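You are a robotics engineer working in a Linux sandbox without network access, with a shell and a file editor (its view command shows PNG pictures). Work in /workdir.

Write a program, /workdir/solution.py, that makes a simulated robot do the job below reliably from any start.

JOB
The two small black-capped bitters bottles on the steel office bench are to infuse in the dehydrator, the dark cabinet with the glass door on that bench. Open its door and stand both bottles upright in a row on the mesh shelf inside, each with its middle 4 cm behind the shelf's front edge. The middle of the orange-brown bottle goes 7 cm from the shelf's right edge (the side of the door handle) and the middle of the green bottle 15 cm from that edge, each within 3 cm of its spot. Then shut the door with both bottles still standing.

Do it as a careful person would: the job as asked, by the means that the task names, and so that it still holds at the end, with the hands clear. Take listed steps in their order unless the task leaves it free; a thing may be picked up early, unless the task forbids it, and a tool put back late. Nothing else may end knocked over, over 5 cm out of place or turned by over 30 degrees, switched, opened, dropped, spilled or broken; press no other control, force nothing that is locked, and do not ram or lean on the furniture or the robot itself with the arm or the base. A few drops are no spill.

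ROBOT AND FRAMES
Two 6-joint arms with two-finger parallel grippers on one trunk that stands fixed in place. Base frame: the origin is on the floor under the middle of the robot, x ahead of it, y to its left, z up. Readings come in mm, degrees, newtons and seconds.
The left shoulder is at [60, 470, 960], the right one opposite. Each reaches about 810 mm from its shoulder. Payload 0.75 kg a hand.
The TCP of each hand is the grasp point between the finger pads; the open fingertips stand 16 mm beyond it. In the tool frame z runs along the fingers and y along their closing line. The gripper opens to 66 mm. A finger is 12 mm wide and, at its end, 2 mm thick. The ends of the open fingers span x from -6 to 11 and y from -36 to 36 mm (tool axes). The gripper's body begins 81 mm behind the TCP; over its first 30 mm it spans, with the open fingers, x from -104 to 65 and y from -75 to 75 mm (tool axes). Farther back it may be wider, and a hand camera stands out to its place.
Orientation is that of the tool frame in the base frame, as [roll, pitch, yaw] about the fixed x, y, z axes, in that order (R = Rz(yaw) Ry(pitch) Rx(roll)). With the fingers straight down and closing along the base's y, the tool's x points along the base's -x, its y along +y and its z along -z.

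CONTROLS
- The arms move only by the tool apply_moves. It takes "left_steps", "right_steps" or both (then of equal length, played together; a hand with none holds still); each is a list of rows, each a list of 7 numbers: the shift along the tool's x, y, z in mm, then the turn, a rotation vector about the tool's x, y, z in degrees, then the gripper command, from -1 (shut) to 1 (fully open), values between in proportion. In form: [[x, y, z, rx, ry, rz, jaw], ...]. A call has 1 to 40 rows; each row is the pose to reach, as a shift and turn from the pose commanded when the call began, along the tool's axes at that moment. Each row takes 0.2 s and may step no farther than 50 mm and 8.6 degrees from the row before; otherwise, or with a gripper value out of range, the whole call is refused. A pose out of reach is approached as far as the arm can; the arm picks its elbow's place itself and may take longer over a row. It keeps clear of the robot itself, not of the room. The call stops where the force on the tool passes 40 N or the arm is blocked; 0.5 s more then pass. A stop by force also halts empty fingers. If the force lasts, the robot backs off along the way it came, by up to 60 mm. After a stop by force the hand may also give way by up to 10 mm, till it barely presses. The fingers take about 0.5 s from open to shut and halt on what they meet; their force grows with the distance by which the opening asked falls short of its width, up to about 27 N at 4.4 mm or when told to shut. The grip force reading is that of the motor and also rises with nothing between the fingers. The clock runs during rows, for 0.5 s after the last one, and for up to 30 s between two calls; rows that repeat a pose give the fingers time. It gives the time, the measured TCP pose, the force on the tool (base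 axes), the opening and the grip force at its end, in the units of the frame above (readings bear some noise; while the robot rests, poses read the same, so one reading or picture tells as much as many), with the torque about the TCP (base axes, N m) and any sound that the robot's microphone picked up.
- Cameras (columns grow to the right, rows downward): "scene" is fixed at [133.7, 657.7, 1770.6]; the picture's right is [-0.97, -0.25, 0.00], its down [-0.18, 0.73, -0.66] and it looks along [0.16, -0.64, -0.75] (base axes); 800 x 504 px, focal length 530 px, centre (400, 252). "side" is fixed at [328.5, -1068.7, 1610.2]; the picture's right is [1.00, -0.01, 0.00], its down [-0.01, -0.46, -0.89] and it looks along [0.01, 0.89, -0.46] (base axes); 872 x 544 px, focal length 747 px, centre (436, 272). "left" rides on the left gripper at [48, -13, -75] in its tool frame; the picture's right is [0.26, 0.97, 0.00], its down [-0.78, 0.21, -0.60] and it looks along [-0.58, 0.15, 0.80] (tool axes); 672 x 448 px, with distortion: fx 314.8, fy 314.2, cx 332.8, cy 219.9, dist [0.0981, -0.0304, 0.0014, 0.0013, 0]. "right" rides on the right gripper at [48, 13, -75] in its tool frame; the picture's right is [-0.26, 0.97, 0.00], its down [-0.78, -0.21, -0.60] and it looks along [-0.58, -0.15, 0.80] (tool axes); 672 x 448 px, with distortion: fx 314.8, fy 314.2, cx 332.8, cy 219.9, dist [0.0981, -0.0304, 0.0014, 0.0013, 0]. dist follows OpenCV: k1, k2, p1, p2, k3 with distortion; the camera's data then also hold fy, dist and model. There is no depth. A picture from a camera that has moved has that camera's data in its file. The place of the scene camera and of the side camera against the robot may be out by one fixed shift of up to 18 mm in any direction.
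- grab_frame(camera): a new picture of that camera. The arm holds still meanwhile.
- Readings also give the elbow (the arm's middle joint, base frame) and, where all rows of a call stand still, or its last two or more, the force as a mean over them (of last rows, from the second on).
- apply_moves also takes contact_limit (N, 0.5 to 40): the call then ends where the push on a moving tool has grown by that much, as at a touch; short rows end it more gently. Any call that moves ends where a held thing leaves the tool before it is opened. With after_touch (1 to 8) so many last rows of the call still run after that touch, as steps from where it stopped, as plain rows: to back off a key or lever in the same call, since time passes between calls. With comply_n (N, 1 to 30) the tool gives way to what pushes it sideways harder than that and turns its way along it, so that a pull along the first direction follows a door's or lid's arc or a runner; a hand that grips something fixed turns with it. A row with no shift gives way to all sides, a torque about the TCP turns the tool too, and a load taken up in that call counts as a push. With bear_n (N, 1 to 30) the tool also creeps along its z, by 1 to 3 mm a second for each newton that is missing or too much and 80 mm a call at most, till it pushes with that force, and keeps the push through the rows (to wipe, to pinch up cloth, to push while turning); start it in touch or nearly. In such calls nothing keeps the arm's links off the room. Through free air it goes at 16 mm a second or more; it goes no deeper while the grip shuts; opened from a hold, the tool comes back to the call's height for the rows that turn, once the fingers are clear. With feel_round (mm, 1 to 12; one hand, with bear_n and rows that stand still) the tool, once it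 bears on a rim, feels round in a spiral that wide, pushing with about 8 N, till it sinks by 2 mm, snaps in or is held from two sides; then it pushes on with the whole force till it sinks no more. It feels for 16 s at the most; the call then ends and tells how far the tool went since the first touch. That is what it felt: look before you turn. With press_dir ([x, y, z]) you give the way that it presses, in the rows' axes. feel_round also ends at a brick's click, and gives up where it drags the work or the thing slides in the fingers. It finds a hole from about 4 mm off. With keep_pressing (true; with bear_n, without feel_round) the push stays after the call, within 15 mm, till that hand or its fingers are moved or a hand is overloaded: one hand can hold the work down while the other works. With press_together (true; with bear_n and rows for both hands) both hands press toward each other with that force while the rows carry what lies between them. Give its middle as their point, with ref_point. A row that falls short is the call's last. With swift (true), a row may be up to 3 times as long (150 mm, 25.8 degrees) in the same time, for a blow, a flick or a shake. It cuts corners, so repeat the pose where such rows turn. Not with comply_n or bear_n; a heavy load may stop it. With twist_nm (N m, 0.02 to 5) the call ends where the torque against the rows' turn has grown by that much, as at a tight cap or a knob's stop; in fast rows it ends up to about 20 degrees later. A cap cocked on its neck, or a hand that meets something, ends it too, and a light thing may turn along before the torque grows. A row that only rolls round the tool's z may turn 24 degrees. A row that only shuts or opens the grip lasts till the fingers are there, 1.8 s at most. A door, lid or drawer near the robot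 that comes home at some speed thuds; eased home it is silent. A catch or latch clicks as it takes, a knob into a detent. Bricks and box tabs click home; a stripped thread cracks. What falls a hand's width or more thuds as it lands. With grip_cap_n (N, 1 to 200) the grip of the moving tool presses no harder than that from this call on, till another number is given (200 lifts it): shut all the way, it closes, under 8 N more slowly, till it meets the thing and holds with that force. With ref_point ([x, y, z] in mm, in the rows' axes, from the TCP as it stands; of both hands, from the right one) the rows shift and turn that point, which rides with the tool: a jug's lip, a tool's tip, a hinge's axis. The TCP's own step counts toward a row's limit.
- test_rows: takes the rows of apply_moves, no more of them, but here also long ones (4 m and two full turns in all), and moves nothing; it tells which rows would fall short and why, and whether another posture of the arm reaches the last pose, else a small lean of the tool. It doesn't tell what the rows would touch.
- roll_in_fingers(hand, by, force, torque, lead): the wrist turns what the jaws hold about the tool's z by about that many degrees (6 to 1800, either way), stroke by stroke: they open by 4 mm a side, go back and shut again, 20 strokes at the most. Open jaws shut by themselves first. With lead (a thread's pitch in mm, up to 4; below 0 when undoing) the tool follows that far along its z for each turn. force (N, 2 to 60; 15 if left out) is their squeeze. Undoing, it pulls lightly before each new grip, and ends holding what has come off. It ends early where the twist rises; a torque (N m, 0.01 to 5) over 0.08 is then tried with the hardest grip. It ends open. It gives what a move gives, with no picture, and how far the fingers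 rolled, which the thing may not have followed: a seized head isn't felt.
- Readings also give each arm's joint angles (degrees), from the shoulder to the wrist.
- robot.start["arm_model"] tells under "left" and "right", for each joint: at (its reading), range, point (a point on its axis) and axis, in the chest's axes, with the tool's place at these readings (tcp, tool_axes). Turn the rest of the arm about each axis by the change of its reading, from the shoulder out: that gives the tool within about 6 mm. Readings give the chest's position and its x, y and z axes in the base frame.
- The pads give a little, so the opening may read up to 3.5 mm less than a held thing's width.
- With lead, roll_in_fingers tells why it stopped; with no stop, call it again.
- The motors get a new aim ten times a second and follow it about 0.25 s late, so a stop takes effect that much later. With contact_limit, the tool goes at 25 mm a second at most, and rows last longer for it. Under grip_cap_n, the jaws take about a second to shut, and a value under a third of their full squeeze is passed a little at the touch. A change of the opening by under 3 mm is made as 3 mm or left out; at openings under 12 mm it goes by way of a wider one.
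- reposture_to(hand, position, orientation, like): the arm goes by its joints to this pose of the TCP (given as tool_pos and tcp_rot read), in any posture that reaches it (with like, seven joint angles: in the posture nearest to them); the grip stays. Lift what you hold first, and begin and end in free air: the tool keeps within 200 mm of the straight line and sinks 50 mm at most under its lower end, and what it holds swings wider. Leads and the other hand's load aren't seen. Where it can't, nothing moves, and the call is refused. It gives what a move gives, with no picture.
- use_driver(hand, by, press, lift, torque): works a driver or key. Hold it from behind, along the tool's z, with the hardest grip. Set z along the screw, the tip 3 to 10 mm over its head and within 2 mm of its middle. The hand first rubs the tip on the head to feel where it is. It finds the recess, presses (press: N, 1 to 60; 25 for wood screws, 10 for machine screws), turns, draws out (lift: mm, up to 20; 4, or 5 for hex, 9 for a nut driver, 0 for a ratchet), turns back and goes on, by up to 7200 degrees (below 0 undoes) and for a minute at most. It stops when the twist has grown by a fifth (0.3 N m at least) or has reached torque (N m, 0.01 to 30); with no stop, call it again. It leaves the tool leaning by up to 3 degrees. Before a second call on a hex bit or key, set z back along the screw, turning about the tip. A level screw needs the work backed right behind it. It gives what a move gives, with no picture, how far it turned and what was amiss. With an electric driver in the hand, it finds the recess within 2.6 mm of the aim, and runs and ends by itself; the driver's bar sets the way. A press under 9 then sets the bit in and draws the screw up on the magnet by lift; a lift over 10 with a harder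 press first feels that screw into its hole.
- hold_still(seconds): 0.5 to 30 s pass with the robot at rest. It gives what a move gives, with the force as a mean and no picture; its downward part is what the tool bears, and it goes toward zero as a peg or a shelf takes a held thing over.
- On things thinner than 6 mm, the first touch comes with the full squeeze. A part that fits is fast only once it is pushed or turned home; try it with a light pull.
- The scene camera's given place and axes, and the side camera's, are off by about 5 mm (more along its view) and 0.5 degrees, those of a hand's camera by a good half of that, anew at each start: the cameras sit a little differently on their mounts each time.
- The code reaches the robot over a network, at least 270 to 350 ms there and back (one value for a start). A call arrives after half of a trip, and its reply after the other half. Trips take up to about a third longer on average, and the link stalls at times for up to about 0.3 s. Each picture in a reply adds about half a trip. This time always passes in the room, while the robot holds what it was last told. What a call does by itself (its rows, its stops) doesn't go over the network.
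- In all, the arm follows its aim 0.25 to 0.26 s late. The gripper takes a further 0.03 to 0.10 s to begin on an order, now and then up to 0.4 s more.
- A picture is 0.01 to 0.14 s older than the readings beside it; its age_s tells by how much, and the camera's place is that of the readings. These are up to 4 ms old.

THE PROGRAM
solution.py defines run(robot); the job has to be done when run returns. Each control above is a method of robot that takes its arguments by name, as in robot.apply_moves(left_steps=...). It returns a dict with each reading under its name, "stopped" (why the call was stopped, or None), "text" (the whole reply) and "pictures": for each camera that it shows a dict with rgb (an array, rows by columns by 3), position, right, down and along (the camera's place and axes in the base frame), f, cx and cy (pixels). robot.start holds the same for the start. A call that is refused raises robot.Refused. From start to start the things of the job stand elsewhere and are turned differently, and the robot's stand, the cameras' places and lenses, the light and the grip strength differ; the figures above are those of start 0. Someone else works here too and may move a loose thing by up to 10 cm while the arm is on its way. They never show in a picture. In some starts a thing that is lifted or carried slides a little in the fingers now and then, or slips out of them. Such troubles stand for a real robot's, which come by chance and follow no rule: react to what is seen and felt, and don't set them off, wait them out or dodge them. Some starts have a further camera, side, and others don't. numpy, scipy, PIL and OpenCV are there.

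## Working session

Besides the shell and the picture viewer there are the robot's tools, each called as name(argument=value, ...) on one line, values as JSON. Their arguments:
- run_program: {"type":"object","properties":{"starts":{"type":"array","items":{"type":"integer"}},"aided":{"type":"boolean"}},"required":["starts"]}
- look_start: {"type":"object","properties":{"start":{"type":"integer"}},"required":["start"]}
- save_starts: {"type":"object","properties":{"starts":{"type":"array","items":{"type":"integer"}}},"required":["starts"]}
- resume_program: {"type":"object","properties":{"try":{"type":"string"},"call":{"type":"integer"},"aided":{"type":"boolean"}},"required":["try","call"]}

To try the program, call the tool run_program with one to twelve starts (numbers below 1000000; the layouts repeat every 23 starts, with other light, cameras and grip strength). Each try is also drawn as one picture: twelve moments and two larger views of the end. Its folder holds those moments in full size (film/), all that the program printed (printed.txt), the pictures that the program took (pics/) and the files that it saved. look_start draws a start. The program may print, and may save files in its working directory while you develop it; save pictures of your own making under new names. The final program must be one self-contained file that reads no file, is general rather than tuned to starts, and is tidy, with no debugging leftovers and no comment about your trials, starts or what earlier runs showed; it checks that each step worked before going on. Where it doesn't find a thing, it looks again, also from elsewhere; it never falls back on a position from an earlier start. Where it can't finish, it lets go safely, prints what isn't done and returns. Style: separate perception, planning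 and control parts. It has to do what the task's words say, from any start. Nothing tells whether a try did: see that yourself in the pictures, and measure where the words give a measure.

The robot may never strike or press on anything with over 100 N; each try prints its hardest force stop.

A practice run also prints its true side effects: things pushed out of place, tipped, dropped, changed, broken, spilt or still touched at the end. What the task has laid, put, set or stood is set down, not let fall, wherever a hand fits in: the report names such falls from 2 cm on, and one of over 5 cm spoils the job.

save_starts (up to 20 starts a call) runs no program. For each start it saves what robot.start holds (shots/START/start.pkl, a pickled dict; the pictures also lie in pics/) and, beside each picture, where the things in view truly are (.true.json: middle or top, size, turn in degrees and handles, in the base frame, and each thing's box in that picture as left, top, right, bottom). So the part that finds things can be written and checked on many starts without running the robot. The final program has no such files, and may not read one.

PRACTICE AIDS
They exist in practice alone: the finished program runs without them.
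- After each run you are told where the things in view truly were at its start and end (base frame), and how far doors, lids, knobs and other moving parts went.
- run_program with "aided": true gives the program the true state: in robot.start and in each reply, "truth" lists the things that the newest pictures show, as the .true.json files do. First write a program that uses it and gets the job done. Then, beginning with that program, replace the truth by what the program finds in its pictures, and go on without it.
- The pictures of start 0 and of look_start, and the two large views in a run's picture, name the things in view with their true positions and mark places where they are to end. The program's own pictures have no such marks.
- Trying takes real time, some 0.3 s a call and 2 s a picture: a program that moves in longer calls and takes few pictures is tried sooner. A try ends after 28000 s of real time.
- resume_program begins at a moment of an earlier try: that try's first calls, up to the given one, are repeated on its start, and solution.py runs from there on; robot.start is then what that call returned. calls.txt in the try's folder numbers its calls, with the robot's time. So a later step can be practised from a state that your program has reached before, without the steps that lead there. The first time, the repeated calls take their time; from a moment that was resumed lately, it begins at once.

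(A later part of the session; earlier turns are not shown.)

```bash
cd /workdir && cat src/2_planning.py
```

```text
# ======================================================================================
# Planning
# ======================================================================================

WAY_SCALE = np.array([1, 1, 1, 3.0, 3.0])
YAWS = np.arange(-120, 121, 5)
HANDLE_OPENING, RELEASE_OPENING = 28.0, 54.0
CARRY_HEIGHT, STAND_OFF, WITHDRAWAL = 18.0, 75.0, 130.0
LEAST_CLEARANCE, OPEN_SLACK = 3.0, 7.0
# A little behind the spots and a little apart, so that the bottles touch neither the rim nor each other.
AIM = {"orange": SPOT["orange"] + [9, -7, 0], "green": SPOT["green"] + [9, 2, 0]}
# How high a bottle's foot is on the way in: the green one has to pass over the shelf's tab.
ENTRY_HEIGHT = {"orange": 97.0, "green": 104.0}


def discomfort(clearance):
    """A cost that rises steeply as the clearance shrinks."""
    return np.exp(-np.clip(clearance, -20, None) / 7) + 1000.0 * (clearance < LEAST_CLEARANCE)


def strain(joints):
    """A cost for a nearly straight arm: it is hard to steer, and its friction reads as a large force."""
    return np.exp((35 - joints[..., 2]) / 9)


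def between(ways, step):
    """Ways, or stops, along the straight legs between the given ones, at most a step apart."""
    ways = np.asarray(ways, float)
    counts = length(np.diff(ways, axis=0) * WAY_SCALE[:ways.shape[1]]) // step + 2
    legs = [np.linspace(a, b, int(count))[1:] for a, b, count in zip(ways, ways[1:], counts)]
    return np.vstack([ways[:1], *legs])


def cap_way(foot, yaw, pitch):
    """The way that holds the cap of a standing bottle."""
    yaw, pitch = np.broadcast_arrays(yaw, pitch)
    height = 130 + 5 * ramp(pitch, 0, 40)
    return moved(np.concatenate([foot + height[..., None] * Z, np.stack([yaw, pitch], -1)], -1), ahead=2)


def carrying_way(held, stop):
    """The way that has a held bottle (tool frame) upright at a stop."""
    way = np.array([0, 0, 0, stop[3], np.degrees(np.arctan2(-held.axis[2], -held.axis[0]))])
    way[:3] = stop[:3] - held.under(way_pose(way)).foot
    return way


def stop_of(held, way):
    return np.r_[held.under(way_pose(way)).foot, way[3]]


def firmly_held(held):
    """Whether the finger pads are well on the cap of a bottle (tool frame)."""
    height = -held.foot @ held.axis
    return height < CAP_TOP - 3 and length(held.at(height)) < 11


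def passage(colour, yaw):
    """Stops on the way in: low before the cabinet, raised, on the threshold, over the aim, and on it."""
    (x, y, z), high = AIM[colour], ENTRY_HEIGHT[colour]
    return np.array([[-62, y, CARRY_HEIGHT, yaw], [-62, y, high, yaw], [-36, y, high, yaw],
                     [x, y, high, yaw], [x, y, z, yaw]])


def drawn_back(way, distance):
    """The way from which the fingers slide on to the given one, and never from below."""
    back = moved(way, along=-distance)
    back[..., 2] = np.maximum(back[..., 2], np.asarray(way)[..., 2])
    return back


def handle_way(angle, yaw, pitch):
    """The way that pinches the door's handle."""
    angle, yaw, pitch = np.broadcast_arrays(angle, yaw, pitch)
    bar = rot(2, -angle) @ HANDLE + 156 * Z
    return moved(np.concatenate([bar, np.stack([yaw, pitch], -1)], -1), along=7)


def door_angle(way):
    """The angle of the door whose handle is pinched from a way."""
    bar = moved(way, along=-7)
    turned = np.degrees(np.arctan2(HANDLE[1], HANDLE[0]) - np.arctan2(bar[1], bar[0]))
    return np.clip((turned + 90) % 360 - 90, 0, 105)


@dataclass
class Plan:
    side: str
    cost: float
    ways: np.ndarray            # of the hand
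    angles: np.ndarray = None   # of the door
    stops: np.ndarray = None    # of the bottle


@dataclass
class Planner:
    """Finds the ways of one arm among the cabinet, its door, the bottles and the other arm."""
    calibration: Calibration
    side: str
    door: float
    bottles: list
    other_arm: tuple

    def joints(self, ways):
        return solve_joints(self.calibration.cabinet() @ way_pose(ways), self.side)

    def without(self, bottle):
        return replace(self, bottles=[other for other in self.bottles if other is not bottle])

    def clearance(self, ways, opening, held=None, door=None, at_handle=False):
        """For each way, the least gap to anything; a degree to a joint's limit counts as 4 mm."""
        shape = np.shape(ways)[:-1]
        ways = np.reshape(ways, (-1, 5))
        q = self.joints(ways)
        read = q - self.calibration.offsets(self.side)
        result = 4 * np.minimum(read - JOINT_LOW, JOINT_HIGH - read).min(1)
        live = result > 0
        if live.any():
            door = np.broadcast_to(self.door if door is None else door, shape).reshape(-1)
            gaps = self._gaps(ways[live], q[live], opening, held, door[live], at_handle)
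            result[live] = np.minimum(result[live], gaps)
        return result.reshape(shape)

    def cost(self, ways, *how):
        """For each way, a cost for want of room and for reaching far. Takes the arguments of clearance."""
        return discomfort(self.clearance(ways, *how)) + strain(self.joints(ways))

    def _gaps(self, ways, q, opening, held, door, at_handle):
        to_cabinet = inverse(self.calibration.cabinet())
        centres, radii = arm_balls(q, self.side, opening)
        centres = transform(to_cabinet, centres)
        upper, hand = len(UPPER_BALLS), len(UPPER_BALLS) + len(FORE_BALLS)
        gaps = [centres[..., 2] - radii]
        if held is not None:
            balls = held.balls()
            centres = np.concatenate([centres, transform(way_pose(ways), balls[:, :3])], 1)
            radii = np.r_[radii, balls[:, 3]]
        gaps += [box_distance(centres, box) - radii for box in (*CABINET_BOXES, *KEEP_OUT_BOXES)]
        gaps += [bottle.distance(centres) - radii for bottle in self.bottles]

        fingers = np.zeros(len(radii))
        fingers[hand:hand + len(finger_balls(opening))] = at_handle
        on_door = centres @ rot(2, -door)
        gaps += [box_distance(on_door, box) - radii + 9 * fingers for box in (DOOR_BOX, *HANDLE_BOXES)]

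        big = radii >= 9
        for others, sizes in (self.other_arm, (centres[:, :upper], radii[:upper])):
            mine = big & (np.arange(len(radii)) >= hand) if others.ndim == 3 else big
            apart = length(centres[:, mine, None] - others[..., None, sizes >= 9, :])
            gaps.append((apart - sizes[sizes >= 9]).min(-1) - radii[mine] - 10)
        for side in SIDES:
            shoulder = transform(to_cabinet, SHOULDER[side][None])[0]
            beyond = centres[:, upper:] - shoulder
            beyond[..., 2] = np.maximum(beyond[..., 2], 0)
            gaps.append(length(beyond) - radii[upper:] - 70)
        return np.min([gap.min(1) for gap in gaps], axis=0)

    def route(self, start, goal, opening, held=None, level=False):
        """A free path between two ways, or None. A level one keeps their height and pitch."""
        start, goal = np.array(start, float), np.array(goal, float)
        ends = self.clearance([start, goal], opening, held)
        low = np.minimum(start, goal) - [220, 220, 0 if level else 20, 50, 0 if held else 20]
        high = np.maximum(start, goal) + [150, 220, 0 if level else 200, 50, 0 if held else 40]

        for wanted in (40, 22, 10, 4):
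            def reach(a, b):
                """How far the leg from a to b is free, and whether that is all of it."""
                ways = between([a, b], max(8, 0.5 * wanted))
                need = np.full(len(ways), float(wanted))
                for end, gap in zip((start, goal), ends):
                    need = np.minimum(need, gap - 2 + 0.2 * length((ways - end) * WAY_SCALE))
                free = self.clearance(ways, opening, held) >= need
                free[1:] &= np.abs(np.diff(self.joints(ways), axis=0)).max(1) < 45
                free[0] = True
                return (b, True) if free.all() else (ways[max(free.argmin() - 2, 0)], False)

            path = connect(start, goal, low, high, reach)
            if path:
                return shortened(path, reach)
        return None

    def vantage(self, target, near):
        """Ways, the most convenient first, from which the hand's camera sees a point."""
        options = np.vstack([grid([210, 270, 330], [250, 290], YAWS[::2], [35, 45]),
                             grid([330, 390], [340, 390], YAWS[::2], [45, 55])])
        ways = np.c_[np.tile(target[:2], (len(options), 1)), options[:, 1:]]
        ways[:, :3] -= options[:, :1] * rot(2, options[:, 2])[..., 0]
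        costs = discomfort(self.clearance(ways, FULL_OPENING) / 2.5) + strain(self.joints(ways))
        costs += length((ways - near) * WAY_SCALE) / 1500 + 0.3 * (options[:, 1] > 300)
        costs[hidden(target, moved(ways, along=-80)[:, :3], self.door, ())] = np.inf
        return [ways[k] for k in np.argsort(costs) if costs[k] < 5]

    def swings(self, start, end):
        """Plans that swing the door by its handle from one angle to each step toward another.

        The round bar turns in the fingers, so the hand's yaw and pitch are free at each step.
        """
        angles = np.linspace(start, end, int(abs(end - start) / 5.01) + 2)
        shoulder = transform(inverse(self.calibration.cabinet()), SHOULDER[self.side][None])
        centres, radii = np.vstack([self.other_arm[0], shoulder]), np.r_[self.other_arm[1], 70]
        room = (box_distance(centres @ rot(2, -angles), DOOR_BOX) - radii).min(1) > 20
        angles = angles[:max(1, np.cumprod(room).sum())]
        holds = grid(YAWS, np.arange(15, 86, 10))
        ways = handle_way(angles[:, None], holds[:, 0], holds[:, 1])
        door = np.broadcast_to(angles[:, None], ways.shape[:2])
        slant = np.abs(holds[:, 0] + door)

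        def cost_at(chosen, back, opening):
            costs = np.full(door.shape, 1e4)
            there = moved(ways[chosen], along=-back)
            costs[chosen] = self.cost(there, opening, None, door[chosen], True)
            return costs

        costs = cost_at(slant <= 90, 0, 2 * HANDLE_RADIUS) + 0.03 * (slant / 60) ** 2 + 0.01 * (holds[:, 1] / 45) ** 2
        loose = sum(cost_at(costs < 1000, back, HANDLE_OPENING) for back in (0, 25, 60))
        change = np.abs(holds[:, None] - holds[None])
        step = np.where((change <= 10).all(-1), 0.0003 * (change ** 2).sum(-1), np.inf)

        total, came_from, plans = costs[0] + loose[0], [], []
        for k in range(1, len(angles)):
            came_from.append((total + step).argmin(1))
            total = (total + step).min(1) + costs[k]
            chain = [(total + loose[k]).argmin()]
            cost = (total + loose[k])[chain[0]]
            for previous in came_from[::-1]:
                chain.insert(0, previous[chain[0]])
            smooth = np.pad(holds[chain], ((1, 1), (0, 0)), "reflect", reflect_type="odd")
            smooth = (smooth[:-2] + 2 * smooth[1:-1] + smooth[2:]) / 4
            if cost < 1000:
                plans.append(Plan(self.side, cost, handle_way(angles[:k + 1], *smooth.T), angles[:k + 1]))
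        return plans

    def swing(self, angle):
        """The plan that swings the door to an angle, or else as far toward it as is easy; None if there is none."""
        plans = self.swings(max(self.door, 0), angle)
        if plans and abs(plans[-1].angles[-1] - angle) < (OPEN_SLACK if angle else 1):
            return plans[-1]
        return max(plans, key=lambda plan: np.ptp(plan.angles) - 8 * plan.cost, default=None)

    def grasps(self, bottle, pitch):
        """For each yaw: the way that takes a standing bottle by its cap, and the cost of it."""
        ways = cap_way(bottle.foot, YAWS, pitch)
        costs = sum(self.cost(drawn_back(ways, back), FULL_OPENING) for back in np.linspace(0, STAND_OFF, 4))
        return ways, costs + self.without(bottle).cost(moved(ways, up=CARRY_HEIGHT), 2 * CAP_RADIUS)

    def shelving(self, colour, held):
        """The best plan to bring a held bottle from in front of the cabinet on to its spot, or None."""
        options = []
        for yaw in np.arange(-30, 41, 2.5):
            stops = passage(colour, yaw)
            ways = np.array([carrying_way(held, stop) for stop in stops])
            if self.clearance(ways, 2 * CAP_RADIUS).min() < LEAST_CLEARANCE:
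                continue
            going = np.linspace(ways[:-1], ways[1:], 5)
            leaving = np.linspace(ways[-1], drawn_back(ways[-1], WITHDRAWAL), 5)
            cost = (discomfort(self.clearance(going, 2 * CAP_RADIUS, held)).max(0).sum()
                    + self.cost(going, 2 * CAP_RADIUS).max(0).sum()
                    + self.cost(leaving, RELEASE_OPENING).max() + 0.02 * (yaw / 15) ** 2)
            if cost < 1000:
                options.append(Plan(self.side, cost, ways, stops=stops))
        return min(options, key=lambda plan: plan.cost, default=None)

    def delivery(self, colour, bottle):
        """The best plan whose one way takes a bottle so that it can be shelved, or None."""
        rest, options = self.without(bottle), []
        for pitch in (-15, -10, -5):
            ways, costs = self.grasps(bottle, pitch)
            if costs.min() < 1000:
                held = bottle.under(inverse(way_pose(ways[0])))
                shelving = rest.shelving(colour, held)
                if shelving:
                    costs = costs + shelving.cost + 0.05 * ((YAWS - shelving.ways[0, 3]) / 45) ** 2
                    options += [(costs[k], ways[k], held, shelving.ways[0]) for k in np.argsort(costs)[:2]]
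        for cost, way, held, gate in sorted(options, key=lambda option: option[0])[:3]:
            if cost < 1000 and rest.carry(moved(way, up=CARRY_HEIGHT), gate, held):
                return Plan(self.side, cost, way[None])
        return None

    def carry(self, start, goal, held):
        """A path for a held bottle: low over the bench if there is one."""
        return (self.route(start, goal, 2 * CAP_RADIUS, held, level=True)
                or self.route(start, goal, 2 * CAP_RADIUS, held))

    def removal(self, bottle, places):
        """The best plan (way to take, way to set down) to move a bottle to one of these places, or None."""
        rest, options = self.without(bottle), []
        for pitch in (-10, 15, 35, 55, 75):
            ways, costs = self.grasps(bottle, pitch)
            for k in np.argsort(costs)[:2]:
                for rank, place in enumerate(places if costs[k] < 1000 else ()):
                    there = Bottle(place)
                    down, more = replace(rest, bottles=rest.bottles + [there]).grasps(there, pitch)
                    more = more + 0.1 * ((YAWS - YAWS[k]) / 30) ** 2 + 0.02 * rank
                    ends = np.array([ways[k], down[more.argmin()]])
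                    stop = np.r_[place + CARRY_HEIGHT * Z, ends[1, 3]]
                    options.append(Plan(self.side, costs[k] + more.min(), ends, stops=stop[None]))
        for plan in sorted(options, key=lambda plan: plan.cost)[:3]:
            held = bottle.under(inverse(way_pose(plan.ways[0])))
            if plan.cost < 1000 and rest.carry(*moved(plan.ways, up=CARRY_HEIGHT), held):
                return plan
        return None


def connect(start, goal, low, high, reach, rounds=150):
    """A path from start to goal by two random trees that grow toward each other, or None."""
    if reach(start, goal)[1]:
        return [start, goal]
    random = np.random.default_rng(0)
    trees = [[[start]], [[goal]]]

    def grow(tree, target):
        branch = min(tree, key=lambda path: length((path[-1] - target) * WAY_SCALE))
        way, arrived = reach(branch[-1], target)
        tree.append(branch + [way])
        return tree[-1], arrived

    for k in range(rounds):
        near, _ = grow(trees[k % 2], random.uniform(low, high))
        far, arrived = grow(trees[1 - k % 2], near[-1])
        if arrived:
            path = near + far[-2::-1]
            return path[::-1] if k % 2 else path
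    return None


def shortened(path, reach):
    """The path with its detours cut, from both ends."""
    for _ in range(2):
        ways, path, at = between(path, 50), path[:1], 0
        while at < len(ways) - 1:
            at = next(k for k in range(len(ways) - 1, at, -1) if k == at + 1 or reach(ways[at], ways[k])[1])
            path.append(ways[at])
        path = path[::-1]
    return path


def in_swing(foot):
    """Whether the opening door would come near a bottle that stands there."""
    return foot[0] < BODY_RADIUS and length(foot[:2]) < DOOR_WIDTH + BODY_RADIUS + 9


def free_places(bottle, others, count):
    """Places on the bench, the nearest first, clear of its edges, the door's swing and the other bottles."""
    places = grid(np.arange(BENCH_FRONT + 38, 0, 6), np.arange(BENCH_RIGHT + 42, -250, 6), [0])
    places = places[length(places) > DOOR_WIDTH + BODY_RADIUS + 24]
    costs = length(places - bottle.foot * [1, 1, 0])
    for other in others:
        gap = other.distance(places + 34 * Z) - BODY_RADIUS
        costs = costs + 3 * np.maximum(30 - gap, 0) + np.where(gap < 10, np.inf, 0)
    chosen = []
    while len(chosen) < count and np.isfinite(costs.min()):
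        chosen.append(places[costs.argmin()])
        costs[length(places - chosen[-1]) < 25] = np.inf
    return chosen


def choose_opening(planners, bottles):
    """The arm that begins to open the door, and the angle at which both bottles are shelved with the most ease."""
    bottles = dict(bottles)
    for colour, bottle in bottles.items():
        if in_swing(bottle.foot):
            places = free_places(bottle, [other for other in bottles.values() if other is not bottle], 1)
            bottles[colour] = Bottle(places[0]) if places else bottle
    planners = {side: replace(planner, bottles=list(bottles.values())) for side, planner in planners.items()}

    @cache
    def shelving_cost(side, angle):
        cost = 0.0
        for colour in COLOURS:
            bottle = bottles.get(colour, Bottle(np.array([-100.0, -400, 0])))
            plan = replace(planners[side], door=angle, bottles=[bottle]).delivery(colour, bottle)
            cost += plan.cost if plan else 100
        return cost

    def options(first, plans, extra):
        for plan in plans:
            angle = round(plan.angles[-1] / 5) * 5
            if angle in (65, 70, 80, 100) or angle > 55 and plan is plans[-1]:
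                shelving = min(shelving_cost(side, angle) + 2 * (side != plan.side) for side in SIDES)
                yield extra + 0.15 * plan.cost + shelving, first, angle

    found = [option for side in SIDES for option in options(side, planners[side].swings(0, 100), 0)]
    if min(found, default=[100])[0] >= 100:
        for side in SIDES:
            start = planners[side].swing(100)
            if start:
                found += options(side, planners[other_side(side)].swings(start.angles[-1], 100), 3)
    return min(found)[1:] if found else (None, None)
```

```bash
cd /workdir && cat src/3_control.py
```

```text
# ======================================================================================
# Control: the arms
# ======================================================================================

FAST, STEADY, SLOW, CREEP = 26.0, 16.0, 8.0, 4.0    # mm to a row


class Setback(Exception):
    """A step went wrong in a way that another try may mend."""


class Trouble(Exception):
    """The job cannot be finished."""


class Station:
    """What the parts share: the robot, its latest readings, and the calibration."""

    def __init__(self, robot):
        self.robot, self.reading, self.calibration = robot, robot.start, None
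        self.gains = {name: white_balance(picture["rgb"]) for name, picture in robot.start["pictures"].items()}
        self.fixed_cameras = [name for name in ("scene", "side") if name in self.gains]

    def view(self, camera):
        picture = self.robot.grab_frame(camera=camera)["pictures"][camera]
        gains = self.gains.setdefault(camera, white_balance(picture["rgb"]))
        return View(camera, picture, self.reading, gains)


class Arm:
    """Moves one hand through ways, making up for the joints' offsets, friction and sag."""

    def __init__(self, station, side):
        self.station, self.side = station, side
        self.jaw, self.loaded = 1.0, False
        self._take_stock()

    def _take_stock(self):
        """Start afresh from the measured pose, as the robot does after a stop."""
        self.aim = tool_of(self.station.reading, self.side)     # the pose that is commanded
        self.drag = np.zeros(6)                                 # -1 to 1: the friction taken up in each joint

    @property
    def joints(self):
        return joints_of(self.station.reading, self.side)

    @property
    def opening(self):
        return self.station.reading[f"{self.side}_grip_width"]

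    @property
    def shut(self):
        return self.jaw < -0.9

    @property
    def holds_cap(self):
        return self.shut and abs(self.opening - 2 * CAP_RADIUS) < 7

    @property
    def pose(self):
        return self.station.calibration.hand(self.side, self.joints)

    @property
    def way(self):
        return way_of(self.pose)

    def _joints_for(self, ways):
        calibration = self.station.calibration
        return solve_joints(calibration.cabinet() @ way_pose(ways), self.side) - calibration.offsets(self.side)

    def _send(self, targets):
        """Command a series of joint angles. Returns why the robot stopped, or None."""
        poses, last = [], solve_joints(self.aim, self.side)
        for q in np.clip(targets, JOINT_LOW - 1, JOINT_HIGH + 1):
            step = shift_and_turn(inverse(forward(last, self.side)) @ forward(q, self.side))
            count = int(max(length(step[:3]) / 42, length(step[3:]) / 7, np.abs(q - last).max() / 9)) + 1
            poses += list(forward(np.linspace(last, q, count + 1)[1:], self.side))
            last = q
        for first in range(0, len(poses), 40):
            batch = np.array(poses[first:first + 40])
            rows = np.c_[shift_and_turn(inverse(self.aim) @ batch), np.full(len(batch), self.jaw)]
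            reply = self.station.robot.apply_moves(**{f"{self.side}_steps": rows.tolist()})
            self.station.reading, self.aim = reply, batch[-1]
            if reply["stopped"] or length(tool_of(reply, self.side)[:3, 3] - self.aim[:3, 3]) > 70:
                self._take_stock()
                return reply["stopped"] or "the hand fell short"
        return None

    def attempt(self, ways, pace, in_touch=False):
        """Go through ways from where the hand is. Returns why the robot stopped, or None."""
        ways = between([self.way, *ways], pace)
        ways = np.vstack([np.average(ways[:2], 0, (2, 1)), ways[1:-1], np.average(ways[-2:], 0, (1, 3)), ways[-1]])
        q, drags = self._joints_for(ways), []
        sag, friction = joint_lag(q, self.side, self.loaded)
        for change in np.diff([self.joints, *q], axis=0):
            self.drag = np.clip(self.drag + change / 0.15 * (np.abs(change) > 0.03), -1, 1)
            drags.append(self.drag)
        stopped = self._send(q + sag + friction * drags)
        if not stopped and not in_touch:
            miss = np.clip(q[-1] - self.joints, -2.5, 2.5)
            self.aim = forward(solve_joints(self.aim, self.side) - 0.6 * miss, self.side)
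        return stopped

    def follow(self, ways, pace):
        stopped = self.attempt(ways, pace)
        if stopped:
            raise Setback(f"the {self.side} arm was stopped: {stopped}")

    def correct(self, way, tolerance=4.0):
        """Make up for what is left between the hand and a way that it was sent to."""
        for _ in range(3):
            if length(self.way[:3] - way[:3]) < tolerance:
                return
            self.follow([way], SLOW)
        if length(self.way[:3] - way[:3]) > 15:
            raise Setback(f"the {self.side} hand does not get where it should")

    def go(self, ways, pace):
        self.follow(ways, pace)
        self.correct(ways[-1])

    def relax(self):
        """Command the pose that the hand is in, so that it presses on nothing and bears nothing."""
        self.loaded, self.drag = False, np.zeros(6)
        self._send([self.joints + joint_lag(self.joints, self.side, False)[0]])

    def set_opening(self, opening):
        """Open or shut the fingers where the hand is."""
        self.jaw = 2 * opening / FULL_OPENING - 1
        rows = [[0, 0, 0, 0, 0, 0, self.jaw]] * 3
        self.station.reading = self.station.robot.apply_moves(**{f"{self.side}_steps": rows})
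        if self.station.reading["stopped"]:
            self._take_stock()


# ======================================================================================
# Control: the job
# ======================================================================================

FRONT = np.array([0.0, -200, 170])
FRONT_VIEWS = (np.array([-270.0, -190, 270, 0, 40]), np.array([-200.0, -290, 250, 25, 35]))
SEARCH_POINTS = np.array([[-90.0, -390, 100], [-20, -200, 100], [-120, -250, 50], [60, -410, 100]])
REST = np.array([220.0, 0, 210])    # from the shoulder, fingers down
SHUT_ANGLE, LATCH_PRESS = 1.2, 0.7


@dataclass
class Load:
    """The bottle in the fingers (tool frame), and the stops that it has come by."""
    colour: str
    bottle: Bottle
    trail: list


class Job:
    def __init__(self, robot):
        self.station = Station(robot)
        self.arms = {side: Arm(self.station, side) for side in SIDES}
        self.arm = None             # the one at work
        self.surveyed = set()       # the sides whose camera has seen the cabinet
        self.bottles = {}           # those at rest, in the cabinet frame
        self.load = None
        self.open_angle = None

    @property
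    def calibration(self):
        return self.station.calibration

    def do(self):
        self.persist(self.find_dehydrator, 3)
        self.persist(self.open_door, 5)
        self.persist(self.shelve_bottles, 10)
        self.persist(self.shut_door, 4)

    def persist(self, step, tries):
        for _ in range(tries):
            try:
                return step()
            except Setback as setback:
                print(f"Setback: {setback}.")
                self.let_go()
        raise Trouble("there were too many setbacks")

    def undone(self):
        parts = [f"the {colour} bottle is not on its spot" for colour in COLOURS if not self.in_place(colour)]
        if self.calibration and self.calibration.door > SHUT_ANGLE:
            parts.append("the door is not shut")
        return parts

    # ---- looking ----

    def obstacles(self, but=None):
        bottles = [bottle for colour, bottle in self.bottles.items() if colour != but]
        if self.load:
            bottles.append(self.load.bottle.under(self.arm.pose))
        return bottles

    def look(self, camera):
        """A placed view. Those of the hands improve the calibration."""
        view = self.station.view(camera)
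        if camera in SIDES:
            self.calibration.loosen(camera)
            if self.calibration.absorb(view, self.obstacles()):
                self.surveyed.add(camera)
        else:
            deepcopy(self.calibration).absorb(view, self.obstacles())
        return view

    def fixed_views(self):
        return map(self.look, self.station.fixed_cameras)

    def spot(self, view, colour, lying=False):
        """Search a view for a bottle, and note where it is. Tells if it was found."""
        bottle = find_bottle(view, colour, resting_poses(lying), self.calibration.door, self.obstacles(colour))
        if bottle:
            self.bottles[colour] = bottle
        return bool(bottle)

    def review(self, colours, views, lying=False):
        """Search views, no more of them than needed, for bottles. Returns the colours that are not found."""
        missing = list(colours)
        for view in views if missing else ():
            missing = [colour for colour in missing if not self.spot(view, colour, lying)]
            if not missing:
                break
        return missing

    def locate(self, colours):
        """Find bottles afresh, with the hand's camera from several sides if the fixed ones do not show them."""
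        missing = self.review(colours, self.fixed_views())
        last_seen = [self.bottles[colour].at(100) for colour in missing if colour in self.bottles]
        for count, target in enumerate([*last_seen, *SEARCH_POINTS]):
            if missing and self.go_to_vantage(target, self.arm.way):
                views = [self.look(self.arm.side)]
                missing = self.review(missing, views)
                views += self.fixed_views() if missing else ()
                missing = self.review(missing, views[1:])
                if count >= len(last_seen):
                    missing = self.review(missing, views, lying=True)
        if missing:
            raise Setback(f"the {missing[0]} bottle is nowhere to be seen")

    def sight(self, colour):
        """Check with the hand's camera that a bottle stands where it is thought to, and refine its place."""
        view, bottle = self.look(self.arm.side), self.bottles[colour]
        seen = track_standing(view, colour, bottle, self.calibration.door, self.obstacles(colour))
        if not seen or length(seen.foot - bottle.foot) > 16:
            self.review([colour], [view, *self.fixed_views()])
            raise Setback(f"the {colour} bottle is not where it was")
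        self.bottles[colour] = Bottle(self.calibration.level(view, seen.foot, seen.floor))
        return self.bottles[colour]

    def measure_door(self):
        """Find the door's angle with the hand's camera in front of the cabinet, or else with a fixed one."""
        for near in FRONT_VIEWS:
            cameras = [self.arm.side] * self.go_to_vantage(FRONT, near) + self.station.fixed_cameras
            for camera in cameras:
                view = self.station.view(camera)
                self.calibration.loosen(self.arm.side)
                if self.calibration.find_door(view, self.obstacles()):
                    if camera in SIDES:
                        self.calibration.absorb(view, self.obstacles())
                    return
        raise Setback("the door's angle could not be seen")

    # ---- getting about ----

    def planner(self, side=None):
        """A planner for an arm, with the other one where it is, or at rest if it would have to make room."""
        side = side or self.arm.side
        other = self.arms[other_side(side)]
        joints = other.joints if self.arm and side == self.arm.side else self.rest_joints(other.side)
        balls = self.calibration.arm(other.side, joints, FULL_OPENING)
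        return Planner(self.calibration, side, self.calibration.door, list(self.bottles.values()), balls)

    def best_plan(self, make):
        """The plan of the working arm, or that of the other one if the working arm has none."""
        return make(self.planner()) or make(self.planner(other_side(self.arm.side)))

    @staticmethod
    def rest_joints(side):
        return solve_joints(pose(rot(1, 180), SHOULDER[side] + REST), side)

    def travel(self, goal):
        """Take the empty hand to a way. Tells whether there was a route."""
        path = self.planner().route(self.arm.way, goal, self.arm.opening)
        if path:
            self.arm.follow(path[1:], FAST)
        return bool(path)

    def approach(self, way, opening):
        self.arm.set_opening(opening)
        if not self.travel(way):
            raise Setback("there is no free route")
        self.arm.correct(way)

    def go_to_vantage(self, target, near):
        ways = self.planner().vantage(target, near)
        return any(self.travel(way) for way in ways[:3])

    def park(self, side):
        working, self.arm = self.arm, self.arms[side]
        rest = way_of(self.calibration.hand(side, self.rest_joints(side)))
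        if length(self.arm.way[:3] - rest[:3]) > 60:
            self.travel(rest)
        self.arm = working

    def survey(self, side):
        """Make an arm the working one. Tells whether its camera has seen the cabinet, now or before."""
        if self.arm is not self.arms[side]:
            self.park(other_side(side))
            self.arm = self.arms[side]
        if side not in self.surveyed:
            for near in FRONT_VIEWS:
                if self.go_to_vantage(FRONT, near):
                    self.look(side)
        return side in self.surveyed

    def engage(self, side):
        if not self.survey(side):
            raise Setback(f"the {side} hand's camera does not find the cabinet")

    def let_go(self):
        """Put back what the hand holds, open it, and draw it back."""
        arm = self.arm
        if arm is None:
            return
        if self.load:
            self.put_back()
        elif arm.shut:
            arm.relax()
            arm.set_opening(RELEASE_OPENING if arm.opening > CAP_RADIUS else HANDLE_OPENING)
        back = drawn_back(arm.way, 50)
        now, then = self.planner().clearance([arm.way, back], arm.opening)
        if then > min(now, 10):
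            arm.attempt([back], SLOW)

    # ---- the cabinet and its door ----

    def find_dehydrator(self):
        views = [self.station.view(camera) for camera in self.station.fixed_cameras]
        for place in find_cabinet(views)[:3]:
            self.station.calibration, self.arm, self.surveyed, self.bottles = Calibration(*place), None, set(), {}
            self.review(COLOURS, self.fixed_views())
            side, self.open_angle = choose_opening({side: self.planner(side) for side in SIDES}, self.bottles)
            if side and self.survey(side):
                return
        for side in SIDES:
            self.park(side)
        raise Setback("the dehydrator was not found within reach")

    def swing_door(self, angle):
        """Take the handle with the arm that gets the door nearest to an angle, swing it, and measure it."""
        plans = [plan for side in (self.arm.side, other_side(self.arm.side)) if (plan := self.planner(side).swing(angle))]
        if not plans:
            raise Setback("no arm can swing the door")
        plan = min(plans, key=lambda plan: max(abs(plan.angles[-1] - angle), OPEN_SLACK * bool(angle)))
        self.engage(plan.side)
        arm = self.arm
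        self.approach(moved(plan.ways[0], along=-60), HANDLE_OPENING)
        self.look(arm.side)
        angles = np.r_[self.calibration.door, plan.angles[1:-1], plan.angles[-1] or -LATCH_PRESS]
        ways = handle_way(angles, *plan.ways[:, 3:].T)
        arm.go([moved(ways[0], along=-40)], SLOW)
        arm.go([ways[0]], SLOW)
        self.review([colour for colour in COLOURS if not self.bottles[colour].on_shelf], self.fixed_views())
        if any(in_swing(bottle.foot) for bottle in self.bottles.values()):
            raise Setback("a bottle stands in the door's way")

        arm.set_opening(0)
        if not 3.5 < arm.opening < 15:
            raise Setback("the fingers missed the handle")
        stopped = arm.attempt(ways[1:-1], STEADY, in_touch=True) or arm.attempt(ways[-1:], CREEP, in_touch=True)
        self.calibration.expect_door(door_angle(arm.way), 2)
        if stopped:
            print(f"The door's swing was stopped: {stopped}.")
        arm.relax()
        arm.set_opening(HANDLE_OPENING)
        arm.follow([moved(arm.way, along=-60)], SLOW)
        self.measure_door()

    def open_door(self):
        self.locate(COLOURS)
        for colour in COLOURS:
            if in_swing(self.bottles[colour].foot):
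                self.move_aside(colour)
        for _ in range(2):
            self.swing_door(self.open_angle)
            if self.calibration.door > self.open_angle - OPEN_SLACK - 3:
                return
        raise Setback("the door is not open far enough")

    def shut_door(self):
        for _ in range(2):
            self.swing_door(0)
            if self.calibration.door < SHUT_ANGLE:
                return
        raise Setback("the door is still ajar")

    # ---- a bottle in the hand ----

    def pick_up(self, colour, plan):
        self.engage(plan.side)
        arm, way = self.arm, plan.ways[0]
        self.approach(drawn_back(way, STAND_OFF), FULL_OPENING)
        for distance in (35, 0):
            way = cap_way(self.sight(colour).foot, *way[3:])
            arm.go([drawn_back(way, distance)], SLOW)
        arm.set_opening(0)
        if not arm.holds_cap:
            raise Setback(f"the fingers missed the {colour} bottle's cap")
        bottle = self.bottles.pop(colour)
        self.load = Load(colour, bottle.under(inverse(arm.pose)), [])
        self.check_hold()
        arm.loaded = True
        self.bring(np.r_[self.load.bottle.under(arm.pose).foot[:2], bottle.floor + CARRY_HEIGHT, way[3]], SLOW)

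    def check_hold(self):
        """Make sure that the bottle is still firmly in the fingers, and see how it hangs there."""
        arm, load = self.arm, self.load
        if not arm.holds_cap:
            raise Setback(f"the {load.colour} bottle has left the fingers")
        view = self.look(arm.side)
        seen = track_held(view, load.colour, load.bottle.under(arm.pose))
        if seen:
            load.bottle = seen.under(inverse(arm.pose))
        return bool(seen)

    def bring(self, stop, pace):
        """Take the held bottle straight to a stop, and check the hold there."""
        self.arm.follow([carrying_way(self.load.bottle, stop)], pace)
        self.load.trail.append(stop)
        self.check_hold()
        if not firmly_held(self.load.bottle):
            raise Setback(f"the {self.load.colour} bottle has slid in the fingers")
        self.arm.correct(carrying_way(self.load.bottle, stop), tolerance=7)

    def carry(self, stop):
        held = self.load.bottle
        path = self.planner().carry(self.arm.way, carrying_way(held, stop), held)
        if not path:
            raise Setback("there is no free route for the bottle")
        for way in between(path, 150)[1:]:
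            self.bring(stop_of(held, way), STEADY)

    def set_down(self):
        """Lower the held bottle until what is under it bears it, and open the fingers."""
        arm, held = self.arm, self.load.bottle
        stop, floor = stop_of(held, arm.way), held.under(arm.pose).floor
        arm.attempt([carrying_way(held, [*stop[:2], floor + 10, stop[3]])], SLOW)
        for depth in (12, 20, 28):
            way = carrying_way(held, [*stop[:2], floor - depth, stop[3]])
            if arm.attempt([way], CREEP, in_touch=True) or arm.way[2] - way[2] > 7:
                break
        self.release()

    def release(self):
        arm, load = self.arm, self.load
        bottle = load.bottle.under(arm.pose)
        self.bottles[load.colour], self.load = Bottle(np.r_[bottle.foot[:2], bottle.floor]), None
        arm.relax()
        arm.set_opening(RELEASE_OPENING)

    def put_back(self):
        """Take the held bottle back the way it came, unless it is over the shelf already, and set it down."""
        arm, load = self.arm, self.load
        for _ in range(len(load.trail) + 6):
            bottle = load.bottle.under(arm.pose)
            at_origin = not load.trail or length(bottle.foot[:2] - load.trail[0][:2]) < 10
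            if at_origin or bottle.past_rim or not arm.holds_cap:
                break
            if not arm.attempt([carrying_way(load.bottle, load.trail[-1])], SLOW):
                load.trail.pop()
            if arm.holds_cap:
                self.check_hold()
        if arm.holds_cap:
            self.set_down()
        else:
            self.release()

    # ---- moving the bottles ----

    def in_place(self, colour):
        bottle = self.bottles.get(colour)
        return bool(bottle) and bottle.upright and length(bottle.foot - SPOT[colour]) < SPOT_TOLERANCE - 6

    def move(self, colour, places):
        """Move a bottle to one of some places at its own level. Tells whether there was a plan for that."""
        plan = self.best_plan(lambda planner: planner.removal(self.bottles[colour], places))
        if plan:
            self.pick_up(colour, plan)
            self.carry(plan.stops[0])
            self.set_down()
            self.arm.follow([drawn_back(self.arm.way, STAND_OFF)], SLOW)
            self.sight(colour)
        return bool(plan)

    def move_aside(self, colour):
        if not self.move(colour, free_places(self.bottles[colour], self.obstacles(colour), 4)):
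            raise Setback(f"the {colour} bottle cannot be moved aside")

    def shelve(self, colour, plan):
        self.pick_up(colour, plan)
        plan = self.planner().shelving(colour, self.load.bottle)
        if not plan:
            raise Setback("there is no way into the cabinet")
        self.carry(plan.stops[0])
        for stop in between(plan.stops[1:-1], 45):
            way = carrying_way(self.load.bottle, stop)
            if self.planner().clearance(way, self.arm.opening, self.load.bottle) < LEAST_CLEARANCE:
                raise Setback("there is no room for the bottle as it hangs now")
            self.bring(stop, SLOW)
        self.set_down()
        self.arm.follow([drawn_back(self.arm.way, WITHDRAWAL)], SLOW)

    def shelve_next(self, waiting):
        """Make one step toward having these bottles on their spots."""
        for colour in waiting:
            if self.bottles[colour].on_shelf and self.move(colour, [AIM[colour]]):
                return
        for colour in waiting:
            plan = self.best_plan(lambda planner: planner.delivery(colour, self.bottles[colour]))
            if plan:
                return self.shelve(colour, plan)
        self.move_aside(waiting[0])

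    def shelve_bottles(self):
        for _ in range(6):
            self.locate(COLOURS)
            waiting = [colour for colour in COLOURS if not self.in_place(colour)]
            if not waiting:
                return
            self.shelve_next(waiting)
        raise Setback("the bottles are not in place")


def run(robot):
    job = Job(robot)
    try:
        job.do()
        print("Done: both bottles stand on their spots and the door is shut.")
    except (Trouble, robot.Refused) as trouble:
        print(f"Not done: {', '.join(job.undone()) or 'the last check is missing'}, because {trouble}.")
        job.let_go()
```

```bash
cd /workdir && sed -n 1,360p src/1_perception.py
```

```text
# ======================================================================================
# Perception: pictures
# ======================================================================================

SHADE, BRIGHTEST = 0, 1
LAYER = {"orange": 2, "green": 3}
MODEL_ACCURACY = 0.7


def white_balance(rgb):
    """Channel gains that make the mostly grey room come out grey."""
    rgb = rgb.reshape(-1, 3).astype(float)
    mean = rgb.mean(1)
    usable = (mean > 50) & (mean < 230)
    if usable.sum() < 1000:
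        return np.ones(3)
    return 1 / np.median(rgb[usable] / mean[usable, None], axis=0)


class View:
    """One picture. Calibration.place sets where its camera is in the cabinet frame."""

    def __init__(self, camera, picture, reading, gains):
        self.camera = camera
        self.joints = {side: joints_of(reading, side) for side in SIDES}
        self.openings = {side: reading[f"{side}_grip_width"] for side in SIDES}
        axes = np.array([picture["right"], picture["down"], picture["along"]], float).T
        self.given = pose(Rotation.from_matrix(axes).as_matrix(), picture["position"])
        self.focal = np.array([picture["f"], picture.get("fy", picture["f"])], float)
        self.centre = np.array([picture["cx"], picture["cy"]], float)
        self.dist = np.array(picture.get("dist", np.zeros(5)), float)
        self.pose, self.zoom, self.robot_depth = None, 1.0, None
        self._digest((picture["rgb"] * gains).astype(np.float32))

    def _digest(self, rgb):
        self.rgb, self.size = rgb, np.array(rgb.shape[1::-1])
        red, green, blue = np.moveaxis(rgb, -1, 0)
        layers = [np.sqrt(rgb.mean(2) + 4), np.sqrt(rgb.max(2) + 4),
                  (red - green) / 12, (2 * green - red - blue) / 12]
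        self.layers = np.array([cv2.GaussianBlur(layer, (0, 0), 0.8) for layer in layers])
        smooth = cv2.GaussianBlur(rgb, (0, 0), 1.2)
        redness, yellowness = np.moveaxis(-np.diff(np.log(smooth + 6), axis=2), -1, 0)
        self.tint = {"orange": ramp(redness, 0.25, 0.5) * ramp(yellowness, 0.05, 0.25),
                     "green": ramp(yellowness, 0.25, 0.5) * ramp(redness, 0.1, -0.02)}
        self.black = ramp(smooth.max(2), 95, 60) * (1 - self.tint["orange"] - self.tint["green"])

    def suited_to(self, points):
        """The view, made coarser if its pixels are finer at these points than the models are true."""
        factor = MODEL_ACCURACY * self.focal[0] / np.median(length(points - self.eye))
        if factor < 1.2:
            return self
        coarse = copy(self)
        coarse._digest(cv2.resize(self.rgb, (self.size / factor).astype(int), interpolation=cv2.INTER_AREA))
        scale = coarse.size / self.size
        coarse.focal, coarse.centre = self.focal * scale, (self.centre + 0.5) * scale - 0.5
        return coarse

    @property
    def eye(self):
        return self.pose[:3, 3]

    def pixels(self, local, zoom=None):
        """Pixels of points in the camera's frame; points out of its sight land far outside."""
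        depth = np.maximum(local[..., 2], 1.0)
        x, y = local[..., 0] / depth, local[..., 1] / depth
        r = x * x + y * y
        unseen = (r > 2.5) | (local[..., 2] < 5)
        if self.dist.any():
            k1, k2, p1, p2, k3 = self.dist
            gain = 1 + r * (k1 + r * (k2 + r * k3))
            x, y = (x * gain + 2 * p1 * x * y + p2 * (r + 2 * x * x),
                    y * gain + 2 * p2 * x * y + p1 * (r + 2 * y * y))
        uv = np.stack([x, y], -1) * self.focal * (zoom or self.zoom) + self.centre
        return np.where(unseen[..., None], -1000.0, uv)

    def project(self, points):
        return self.pixels((points - self.eye) @ self.pose[:3, :3])

    def inside(self, uv):
        return ((uv > 3) & (uv < self.size - 4)).all(-1)

    def index(self, uv, step=1):
        """Row and column of pixels, in a picture that is smaller by the given step."""
        uv = (np.clip(uv + 0.5, 0, self.size - 1) / step).astype(int)
        return uv[..., 1], uv[..., 0]

    def cover_with(self, centres, radii):
        """Note how far the camera sees before it meets one of these balls (the robot's arms)."""
        columns, rows = (np.arange(0, n, 4) + 1.5 for n in self.size)
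        matrix = np.diag([*self.focal, 1.0])
        matrix[:2, 2] = self.centre
        flat = cv2.undistortPoints(grid(rows, columns)[:, None, ::-1].copy(), matrix, self.dist)[:, 0]
        local = (centres - self.eye) @ self.pose[:3, :3]
        keep = length(local) > radii + 3
        along = unit(np.c_[flat, np.ones(len(flat))]) @ local[keep].T
        hit = (along > 0) & (length(local[keep]) ** 2 - along ** 2 < radii[keep] ** 2)
        self.robot_depth = np.where(hit, along, np.inf).min(1).reshape(len(rows), len(columns))

    def in_sight(self, points):
        """Whether points lie in the picture and in front of the robot's arms."""
        uv = self.project(points)
        return self.inside(uv) & (length(points - self.eye) < self.robot_depth[self.index(uv, 4)])


def behind_box(eye, points, box):
    ray = eye - points + 1e-6
    first, second = (box[0] + 1.5 - points) / ray, (box[1] - 1.5 - points) / ray
    near, far = np.minimum(first, second).max(-1), np.maximum(first, second).min(-1)
    return (near < far) & (far > 0) & (near < 1)


def hidden(eye, points, door, bottles):
    """Whether the cabinet, its door or one of these bottles lies between the points and the eye.

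    With door None the cabinet's place is not known yet, and nothing counts as hidden.
    """
    if door is None:
        return np.zeros(len(points), bool)
    turn = rot(2, -door)
    result = behind_box(eye @ turn, points @ turn, DOOR_BOX)
    for box in CABINET_BOXES:
        result |= behind_box(eye, points, box)
    ray = eye - points
    for ball in (ball for bottle in bottles for ball in bottle.balls()):
        part = np.clip(((ball[:3] - points) * ray).sum(-1) / (ray * ray).sum(-1), 0, 1)
        result |= length(points + part[..., None] * ray - ball[:3]) < ball[3] + 3
    return result


# ======================================================================================
# Perception: outlines and their match with a picture
# ======================================================================================

@dataclass
class Outline:
    """Sample points on edges that a picture should show."""
    point: np.ndarray
    tangent: np.ndarray
    rise: np.ndarray        # toward the side where the layer is brighter; zero if unknown
    layer: np.ndarray
    faces: np.ndarray       # normals of the two faces that meet at the edge
    on_door: np.ndarray

    def __len__(self):
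        return len(self.point)

    def __getitem__(self, chosen):
        return Outline(*(column[chosen] for column in vars(self).values()))

    @staticmethod
    def joined(parts):
        return Outline(*map(np.concatenate, zip(*(vars(part).values() for part in parts))))

    @staticmethod
    def of(point, tangent, rise=(0, 0, 0), layer=SHADE, faces=(-X, -X), on_door=False):
        n = len(point)
        return Outline(point, np.broadcast_to(tangent, (n, 3)), np.broadcast_to(rise, (n, 3)),
                       np.full(n, layer), np.broadcast_to(faces, (n, 2, 3)), np.full(n, on_door))

    @staticmethod
    def line(start, end, count, **kind):
        start, end = np.array(start, float), np.array(end, float)
        part = (np.arange(count)[:, None] + 0.5) / count
        return Outline.of(start + part * (end - start), unit(end - start), **kind)

    def turned(self, angle):
        """The outline with its samples on the door opened further by this angle."""
        turn = rot(2, -angle * self.on_door)
        point, tangent, rise = ((turn @ v[..., None])[..., 0] for v in (self.point, self.tangent, self.rise))
        return replace(self, point=point, tangent=tangent, rise=rise, faces=self.faces @ np.swapaxes(turn, 1, 2))

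    def facing(self, eye):
        """For each sample and both its faces, the cosine between normal and line of sight."""
        return (self.faces * unit(eye[..., None, :] - self.point)[..., None, :]).sum(-1)

    def in_picture(self, view):
        """Pixels, normals and expected signs of the brightness step."""
        uv = view.project(self.point)
        tangent = view.project(self.point + 0.5 * self.tangent) - uv
        normal = unit(np.c_[-tangent[:, 1], tangent[:, 0]])
        return uv, normal, np.sign(((view.project(self.point + 0.5 * self.rise) - uv) * normal).sum(1))


def housing_outline():
    """The cabinet's outer edges, with the display and the key on its panel."""
    line = Outline.line
    right, left, top, back = -335.4, 3.4, 328.5, 410
    parts = [line([1, right + 6, top], [1, left - 6, top], 24, faces=(-X, Z)),
             line([back, right + 6, top], [back, left - 6, top], 16, faces=(X, Z)),
             line([1, right + 9, 260.8], [1, left - 9, 260.8], 30, rise=Z),
             line([1, -60.2, 308.5], [1, -169.9, 308.5], 14, rise=Z),
             line([1, -60.2, 283], [1, -169.9, 283], 14, rise=-Z),
             line([1, -60.2, 285], [1, -60.2, 306.5], 5, rise=Y),
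             line([1, -169.9, 285], [1, -169.9, 306.5], 5, rise=-Y)]
    for y, out in ((right, -Y), (left, Y)):
        parts += [line([8, y, top], [back - 8, y, top], 20, faces=(out, Z)),
                  line([8, y, 260.8], [back - 8, y, 260.8], 16, faces=(out, out)),
                  line([20, y, 0.5], [back - 20, y, 0.5], 12, faces=(out, out)),
                  line([1, y, 266], [1, y, 325], 7, faces=(-X, out)),
                  line([back, y, 30], [back, y, 325], 10, faces=(X, out))]
    radial = rot(0, np.arange(0, 360, 20)) @ Y
    parts.append(Outline.of([-4.5, -266, 295] + 13.6 * radial, np.cross(X, radial), -radial, LAYER["orange"]))
    return Outline.joined(parts)


def interior_outline():
    """What the open door lays bare: sill, walls, the shelf's rim and tab, and the fan."""
    line = Outline.line
    parts = [line([12.2, -316, 31.1], [12.2, -16, 31.1], 26, rise=-Z),
             line([15, -201, TAB_TOP], [15, -131, TAB_TOP], 8),
             line([15, -201, 61.2], [15, -131, 61.2], 8, rise=Z)]
    for side in (1, -1):
        wall, near, far = MIDDLE + side * np.array([159.8, 50, 135])
        parts += [line([12.2, wall, 45], [12.2, wall, 250], 20, rise=side * Y),
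                  line([26.8, near, 73.1], [26.8, far, 73.1], 10, rise=-Z),
                  line([26.8, near, 62], [26.8, far, 62], 10, rise=Z)]
    for arm in rot(0, np.arange(0, 360, 90)) @ Y:
        for out in (np.cross(X, arm), -np.cross(X, arm)):
            edge = np.array([331.9, MIDDLE, 170]) + 13.9 * out
            parts.append(line(edge + 18 * arm, edge + 55 * arm, 3, rise=-out))
    return Outline.joined(parts)


def door_outline(eye, angle):
    """The edges of the door and of its handle against what lies behind them."""
    parts = []
    for x, face in ((1.5, -X), (7.5, X)):
        for start, end, out in (([x, -333.5, 20], [x, -333.5, 250], -Y), ([x, 2.5, 20], [x, 2.5, 250], Y),
                                ([x, -10, 12.2], [x, -325, 12.2], -Z), ([x, -10, 258], [x, -325, 258], Z)):
            if angle > 10 or out[2] <= 0:
                parts.append(Outline.line(start, end, 20, faces=(face, out), on_door=True))
    sheet = Outline.joined(parts).turned(angle)
    parts = [sheet[sheet.facing(eye).prod(1) < 0]]
    toward = unit((eye @ rot(2, -angle) - HANDLE) * [1, 1, 0])
    for out in (np.cross(toward, Z), np.cross(Z, toward)):
        edge = HANDLE + HANDLE_RADIUS * out
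        bar = Outline.line(edge + 98 * Z, edge + 170 * Z, 8, rise=-out, faces=(toward, toward), on_door=True)
        parts.append(bar.turned(angle))
    return Outline.joined(parts)


HOUSING, INTERIOR = housing_outline(), interior_outline()
CAP_PROFILE = ((112.3, 15.85), (144.1, 15.85), (145, 15))
LIQUID_PROFILE = ((62, 31.1), (92, 31.1), (96.7, 29.2))
GLASS_PROFILE = ((62, 34), (92, 34), (97.5, 32), (113, 18))


def silhouette(bottle, profile, eye, count):
    """Points, tangents and outward directions round a convex part of a bottle, given as (height, radius)."""
    rings = np.vstack([bottle.ring(height, radius, 48) for height, radius in profile])
    middle = rings.mean(0)
    sight = unit(middle - eye)
    across = unit(np.cross(sight, bottle.axis))
    flat = (rings - eye) @ np.c_[across, np.cross(sight, across)] / ((rings - eye) @ sight)[:, None]
    hull = rings[cv2.convexHull(flat.astype(np.float32), returnPoints=False)[:, 0]]
    hull = np.vstack([hull, hull[:1]])
    run = np.r_[0, np.cumsum(length(np.diff(hull, axis=0)))]
    marks = np.linspace(0, run[-1], count, endpoint=False)
    point, further = (np.stack([np.interp(marks + d, run, v) for v in hull.T], 1) for d in (0, 0.5))
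    return point, unit(further - point), unit(point - middle)


def bottle_outline(view, bottle, colour):
    """The edges of the black cap, and above the label those of the liquid and, from near by, of the glass."""
    def clear_of_cap(points):
        gaps = [length(np.cross(bottle.at(height) - view.eye, unit(points - view.eye))) for height in (118, 136)]
        return np.min(gaps, axis=0) > CAP_RADIUS + 2

    def height(points):
        return (points - bottle.foot) @ bottle.axis

    from_below = height(view.eye) < CAP_FOOT
    point, tangent, outward = silhouette(bottle, CAP_PROFILE, view.eye, 48)
    on_black = view.black[view.index(view.project(point + 8 * outward))] > 0.5
    cap = Outline.of(point, tangent, outward * ~on_black[:, None], BRIGHTEST)
    parts = [cap[height(point) > 120] if from_below else cap]

    point, tangent, outward = silhouette(bottle, LIQUID_PROFILE, view.eye, 64)
    liquid = Outline.of(point, tangent, -outward, LAYER[colour])
    parts.append(liquid[(height(point) > 64) & (clear_of_cap(point) | from_below)])
    if length(bottle.at(100) - view.eye) < view.focal[0]:
        point, tangent, _ = silhouette(bottle, GLASS_PROFILE, view.eye, 48)
        parts.append(Outline.of(point, tangent)[(height(point) > 64) & clear_of_cap(point)])
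    return Outline.joined(parts)


def match_edges(view, outline, reach):
    """For each sample the pixel of the best edge along its normal, the normal, and whether there is one."""
    uv, normal, sign = outline.in_picture(view)
    offsets = np.arange(-reach - 1, reach + 1.01, 0.25)
    probes = uv[:, None] + normal[:, None] * offsets[:, None]
    layer = np.broadcast_to(outline.layer[:, None], probes.shape[:2])
    values = map_coordinates(view.layers, [layer, probes[..., 1], probes[..., 0]], order=1, mode="nearest")
    step, offsets = values[:, 4:] - values[:, :-4], offsets[2:-2]
    step = np.where(sign[:, None] == 0, np.abs(step), step * sign[:, None])
    peak = np.zeros(step.shape, bool)
    peak[:, 1:-1] = (step[:, 1:-1] >= step[:, :-2]) & (step[:, 1:-1] > step[:, 2:]) & (step[:, 1:-1] > 0.2)
    best = np.argmax(peak * np.sqrt(np.abs(step)) * np.exp(-0.7 * (offsets / reach) ** 2), 1)
    return uv + normal * offsets[best, None], normal, peak.any(1) & view.inside(uv)


def agreement(view, outline):
    """The share of an outline's samples that lie on edges of the picture."""
    if not len(outline):
        return 0.0
    target, normal, found = match_edges(view, outline, 2.5)
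    miss = ((view.project(outline.point) - target) * normal).sum(1)
    return (found * np.exp(-(miss / 1.3) ** 2)).sum() / (len(outline) + 8)


def edge_scores(view, outline, shifted, blur):
    """How well the outline lies on the picture's edges, for each of many guesses of its pixels."""
    _, normal, sign = outline.in_picture(view)
    smooth = np.array([cv2.GaussianBlur(layer, (0, 0), blur) for layer in view.layers])
    down, right = np.gradient(smooth * blur, axis=(1, 2))
    at = (outline.layer, *view.index(shifted))
    step = right[at] * normal[:, 0] + down[at] * normal[:, 1]
    step = np.where(sign == 0, 0.7 * np.abs(step), step * sign)
    return (np.tanh(step / 0.6) * view.inside(shifted)).sum(-1)


def slopes(function, at, step=0.01):
    """The function's value, and its derivatives along a further, last axis."""
    value = function(at)
    return value, np.stack([(function(at + step * e) - value) / step for e in np.eye(len(at))], -1)


def starting_points(view, outline, uv, jacobian, spread, count):
    """A few distinct guesses of the unknowns that put the outline near edges, by random search."""
    _, sizes, directions = np.linalg.svd(jacobian.reshape(2 * len(uv), -1), full_matrices=False)
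    sizes, directions = sizes[:6] / np.sqrt(len(uv)) + 1e-6, directions[:6]
    motion = np.moveaxis(jacobian @ directions.T, -1, 0).reshape(len(sizes), -1)
    random = np.random.default_rng(0)
    draws = 1.1 * random.normal(size=(int(min(500 * spread, 6000)), len(sizes)))
    for blur, jitter in ((np.clip(spread / 5, 1.2, 2.5), 1.5), (1.2, 0)):
        scores = edge_scores(view, outline, uv + (draws @ motion).reshape(len(draws), -1, 2), blur)
        scores -= 0.002 * len(uv) * (draws ** 2).sum(1)
        best = []
        for _ in range(20 if jitter else count):
            best.append(draws[scores.argmax()])
            scores[length((draws - best[-1]) * sizes) < 2] = -np.inf
        draws = np.repeat(best, 150, axis=0)
        draws += np.minimum(jitter / sizes, 1) * random.normal(size=draws.shape)
    return np.array(best) @ directions


def fit_outline(view, outline, lay, count, noise, tries):
    """Find the unknowns, each with a standard normal prior, that lay an outline on the picture.

    lay(unknowns) places the view and returns the outline as it would then lie.
    Returns the unknowns, their information matrix and the number of samples that agree.
    """
    def pixels(unknowns):
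        points = lay(unknowns).point
        return view.project(points)

    uv, jacobian = slopes(pixels, np.zeros(count))
    jacobian = jacobian * (np.abs(jacobian).max((1, 2)) < 2000)[:, None, None]
```

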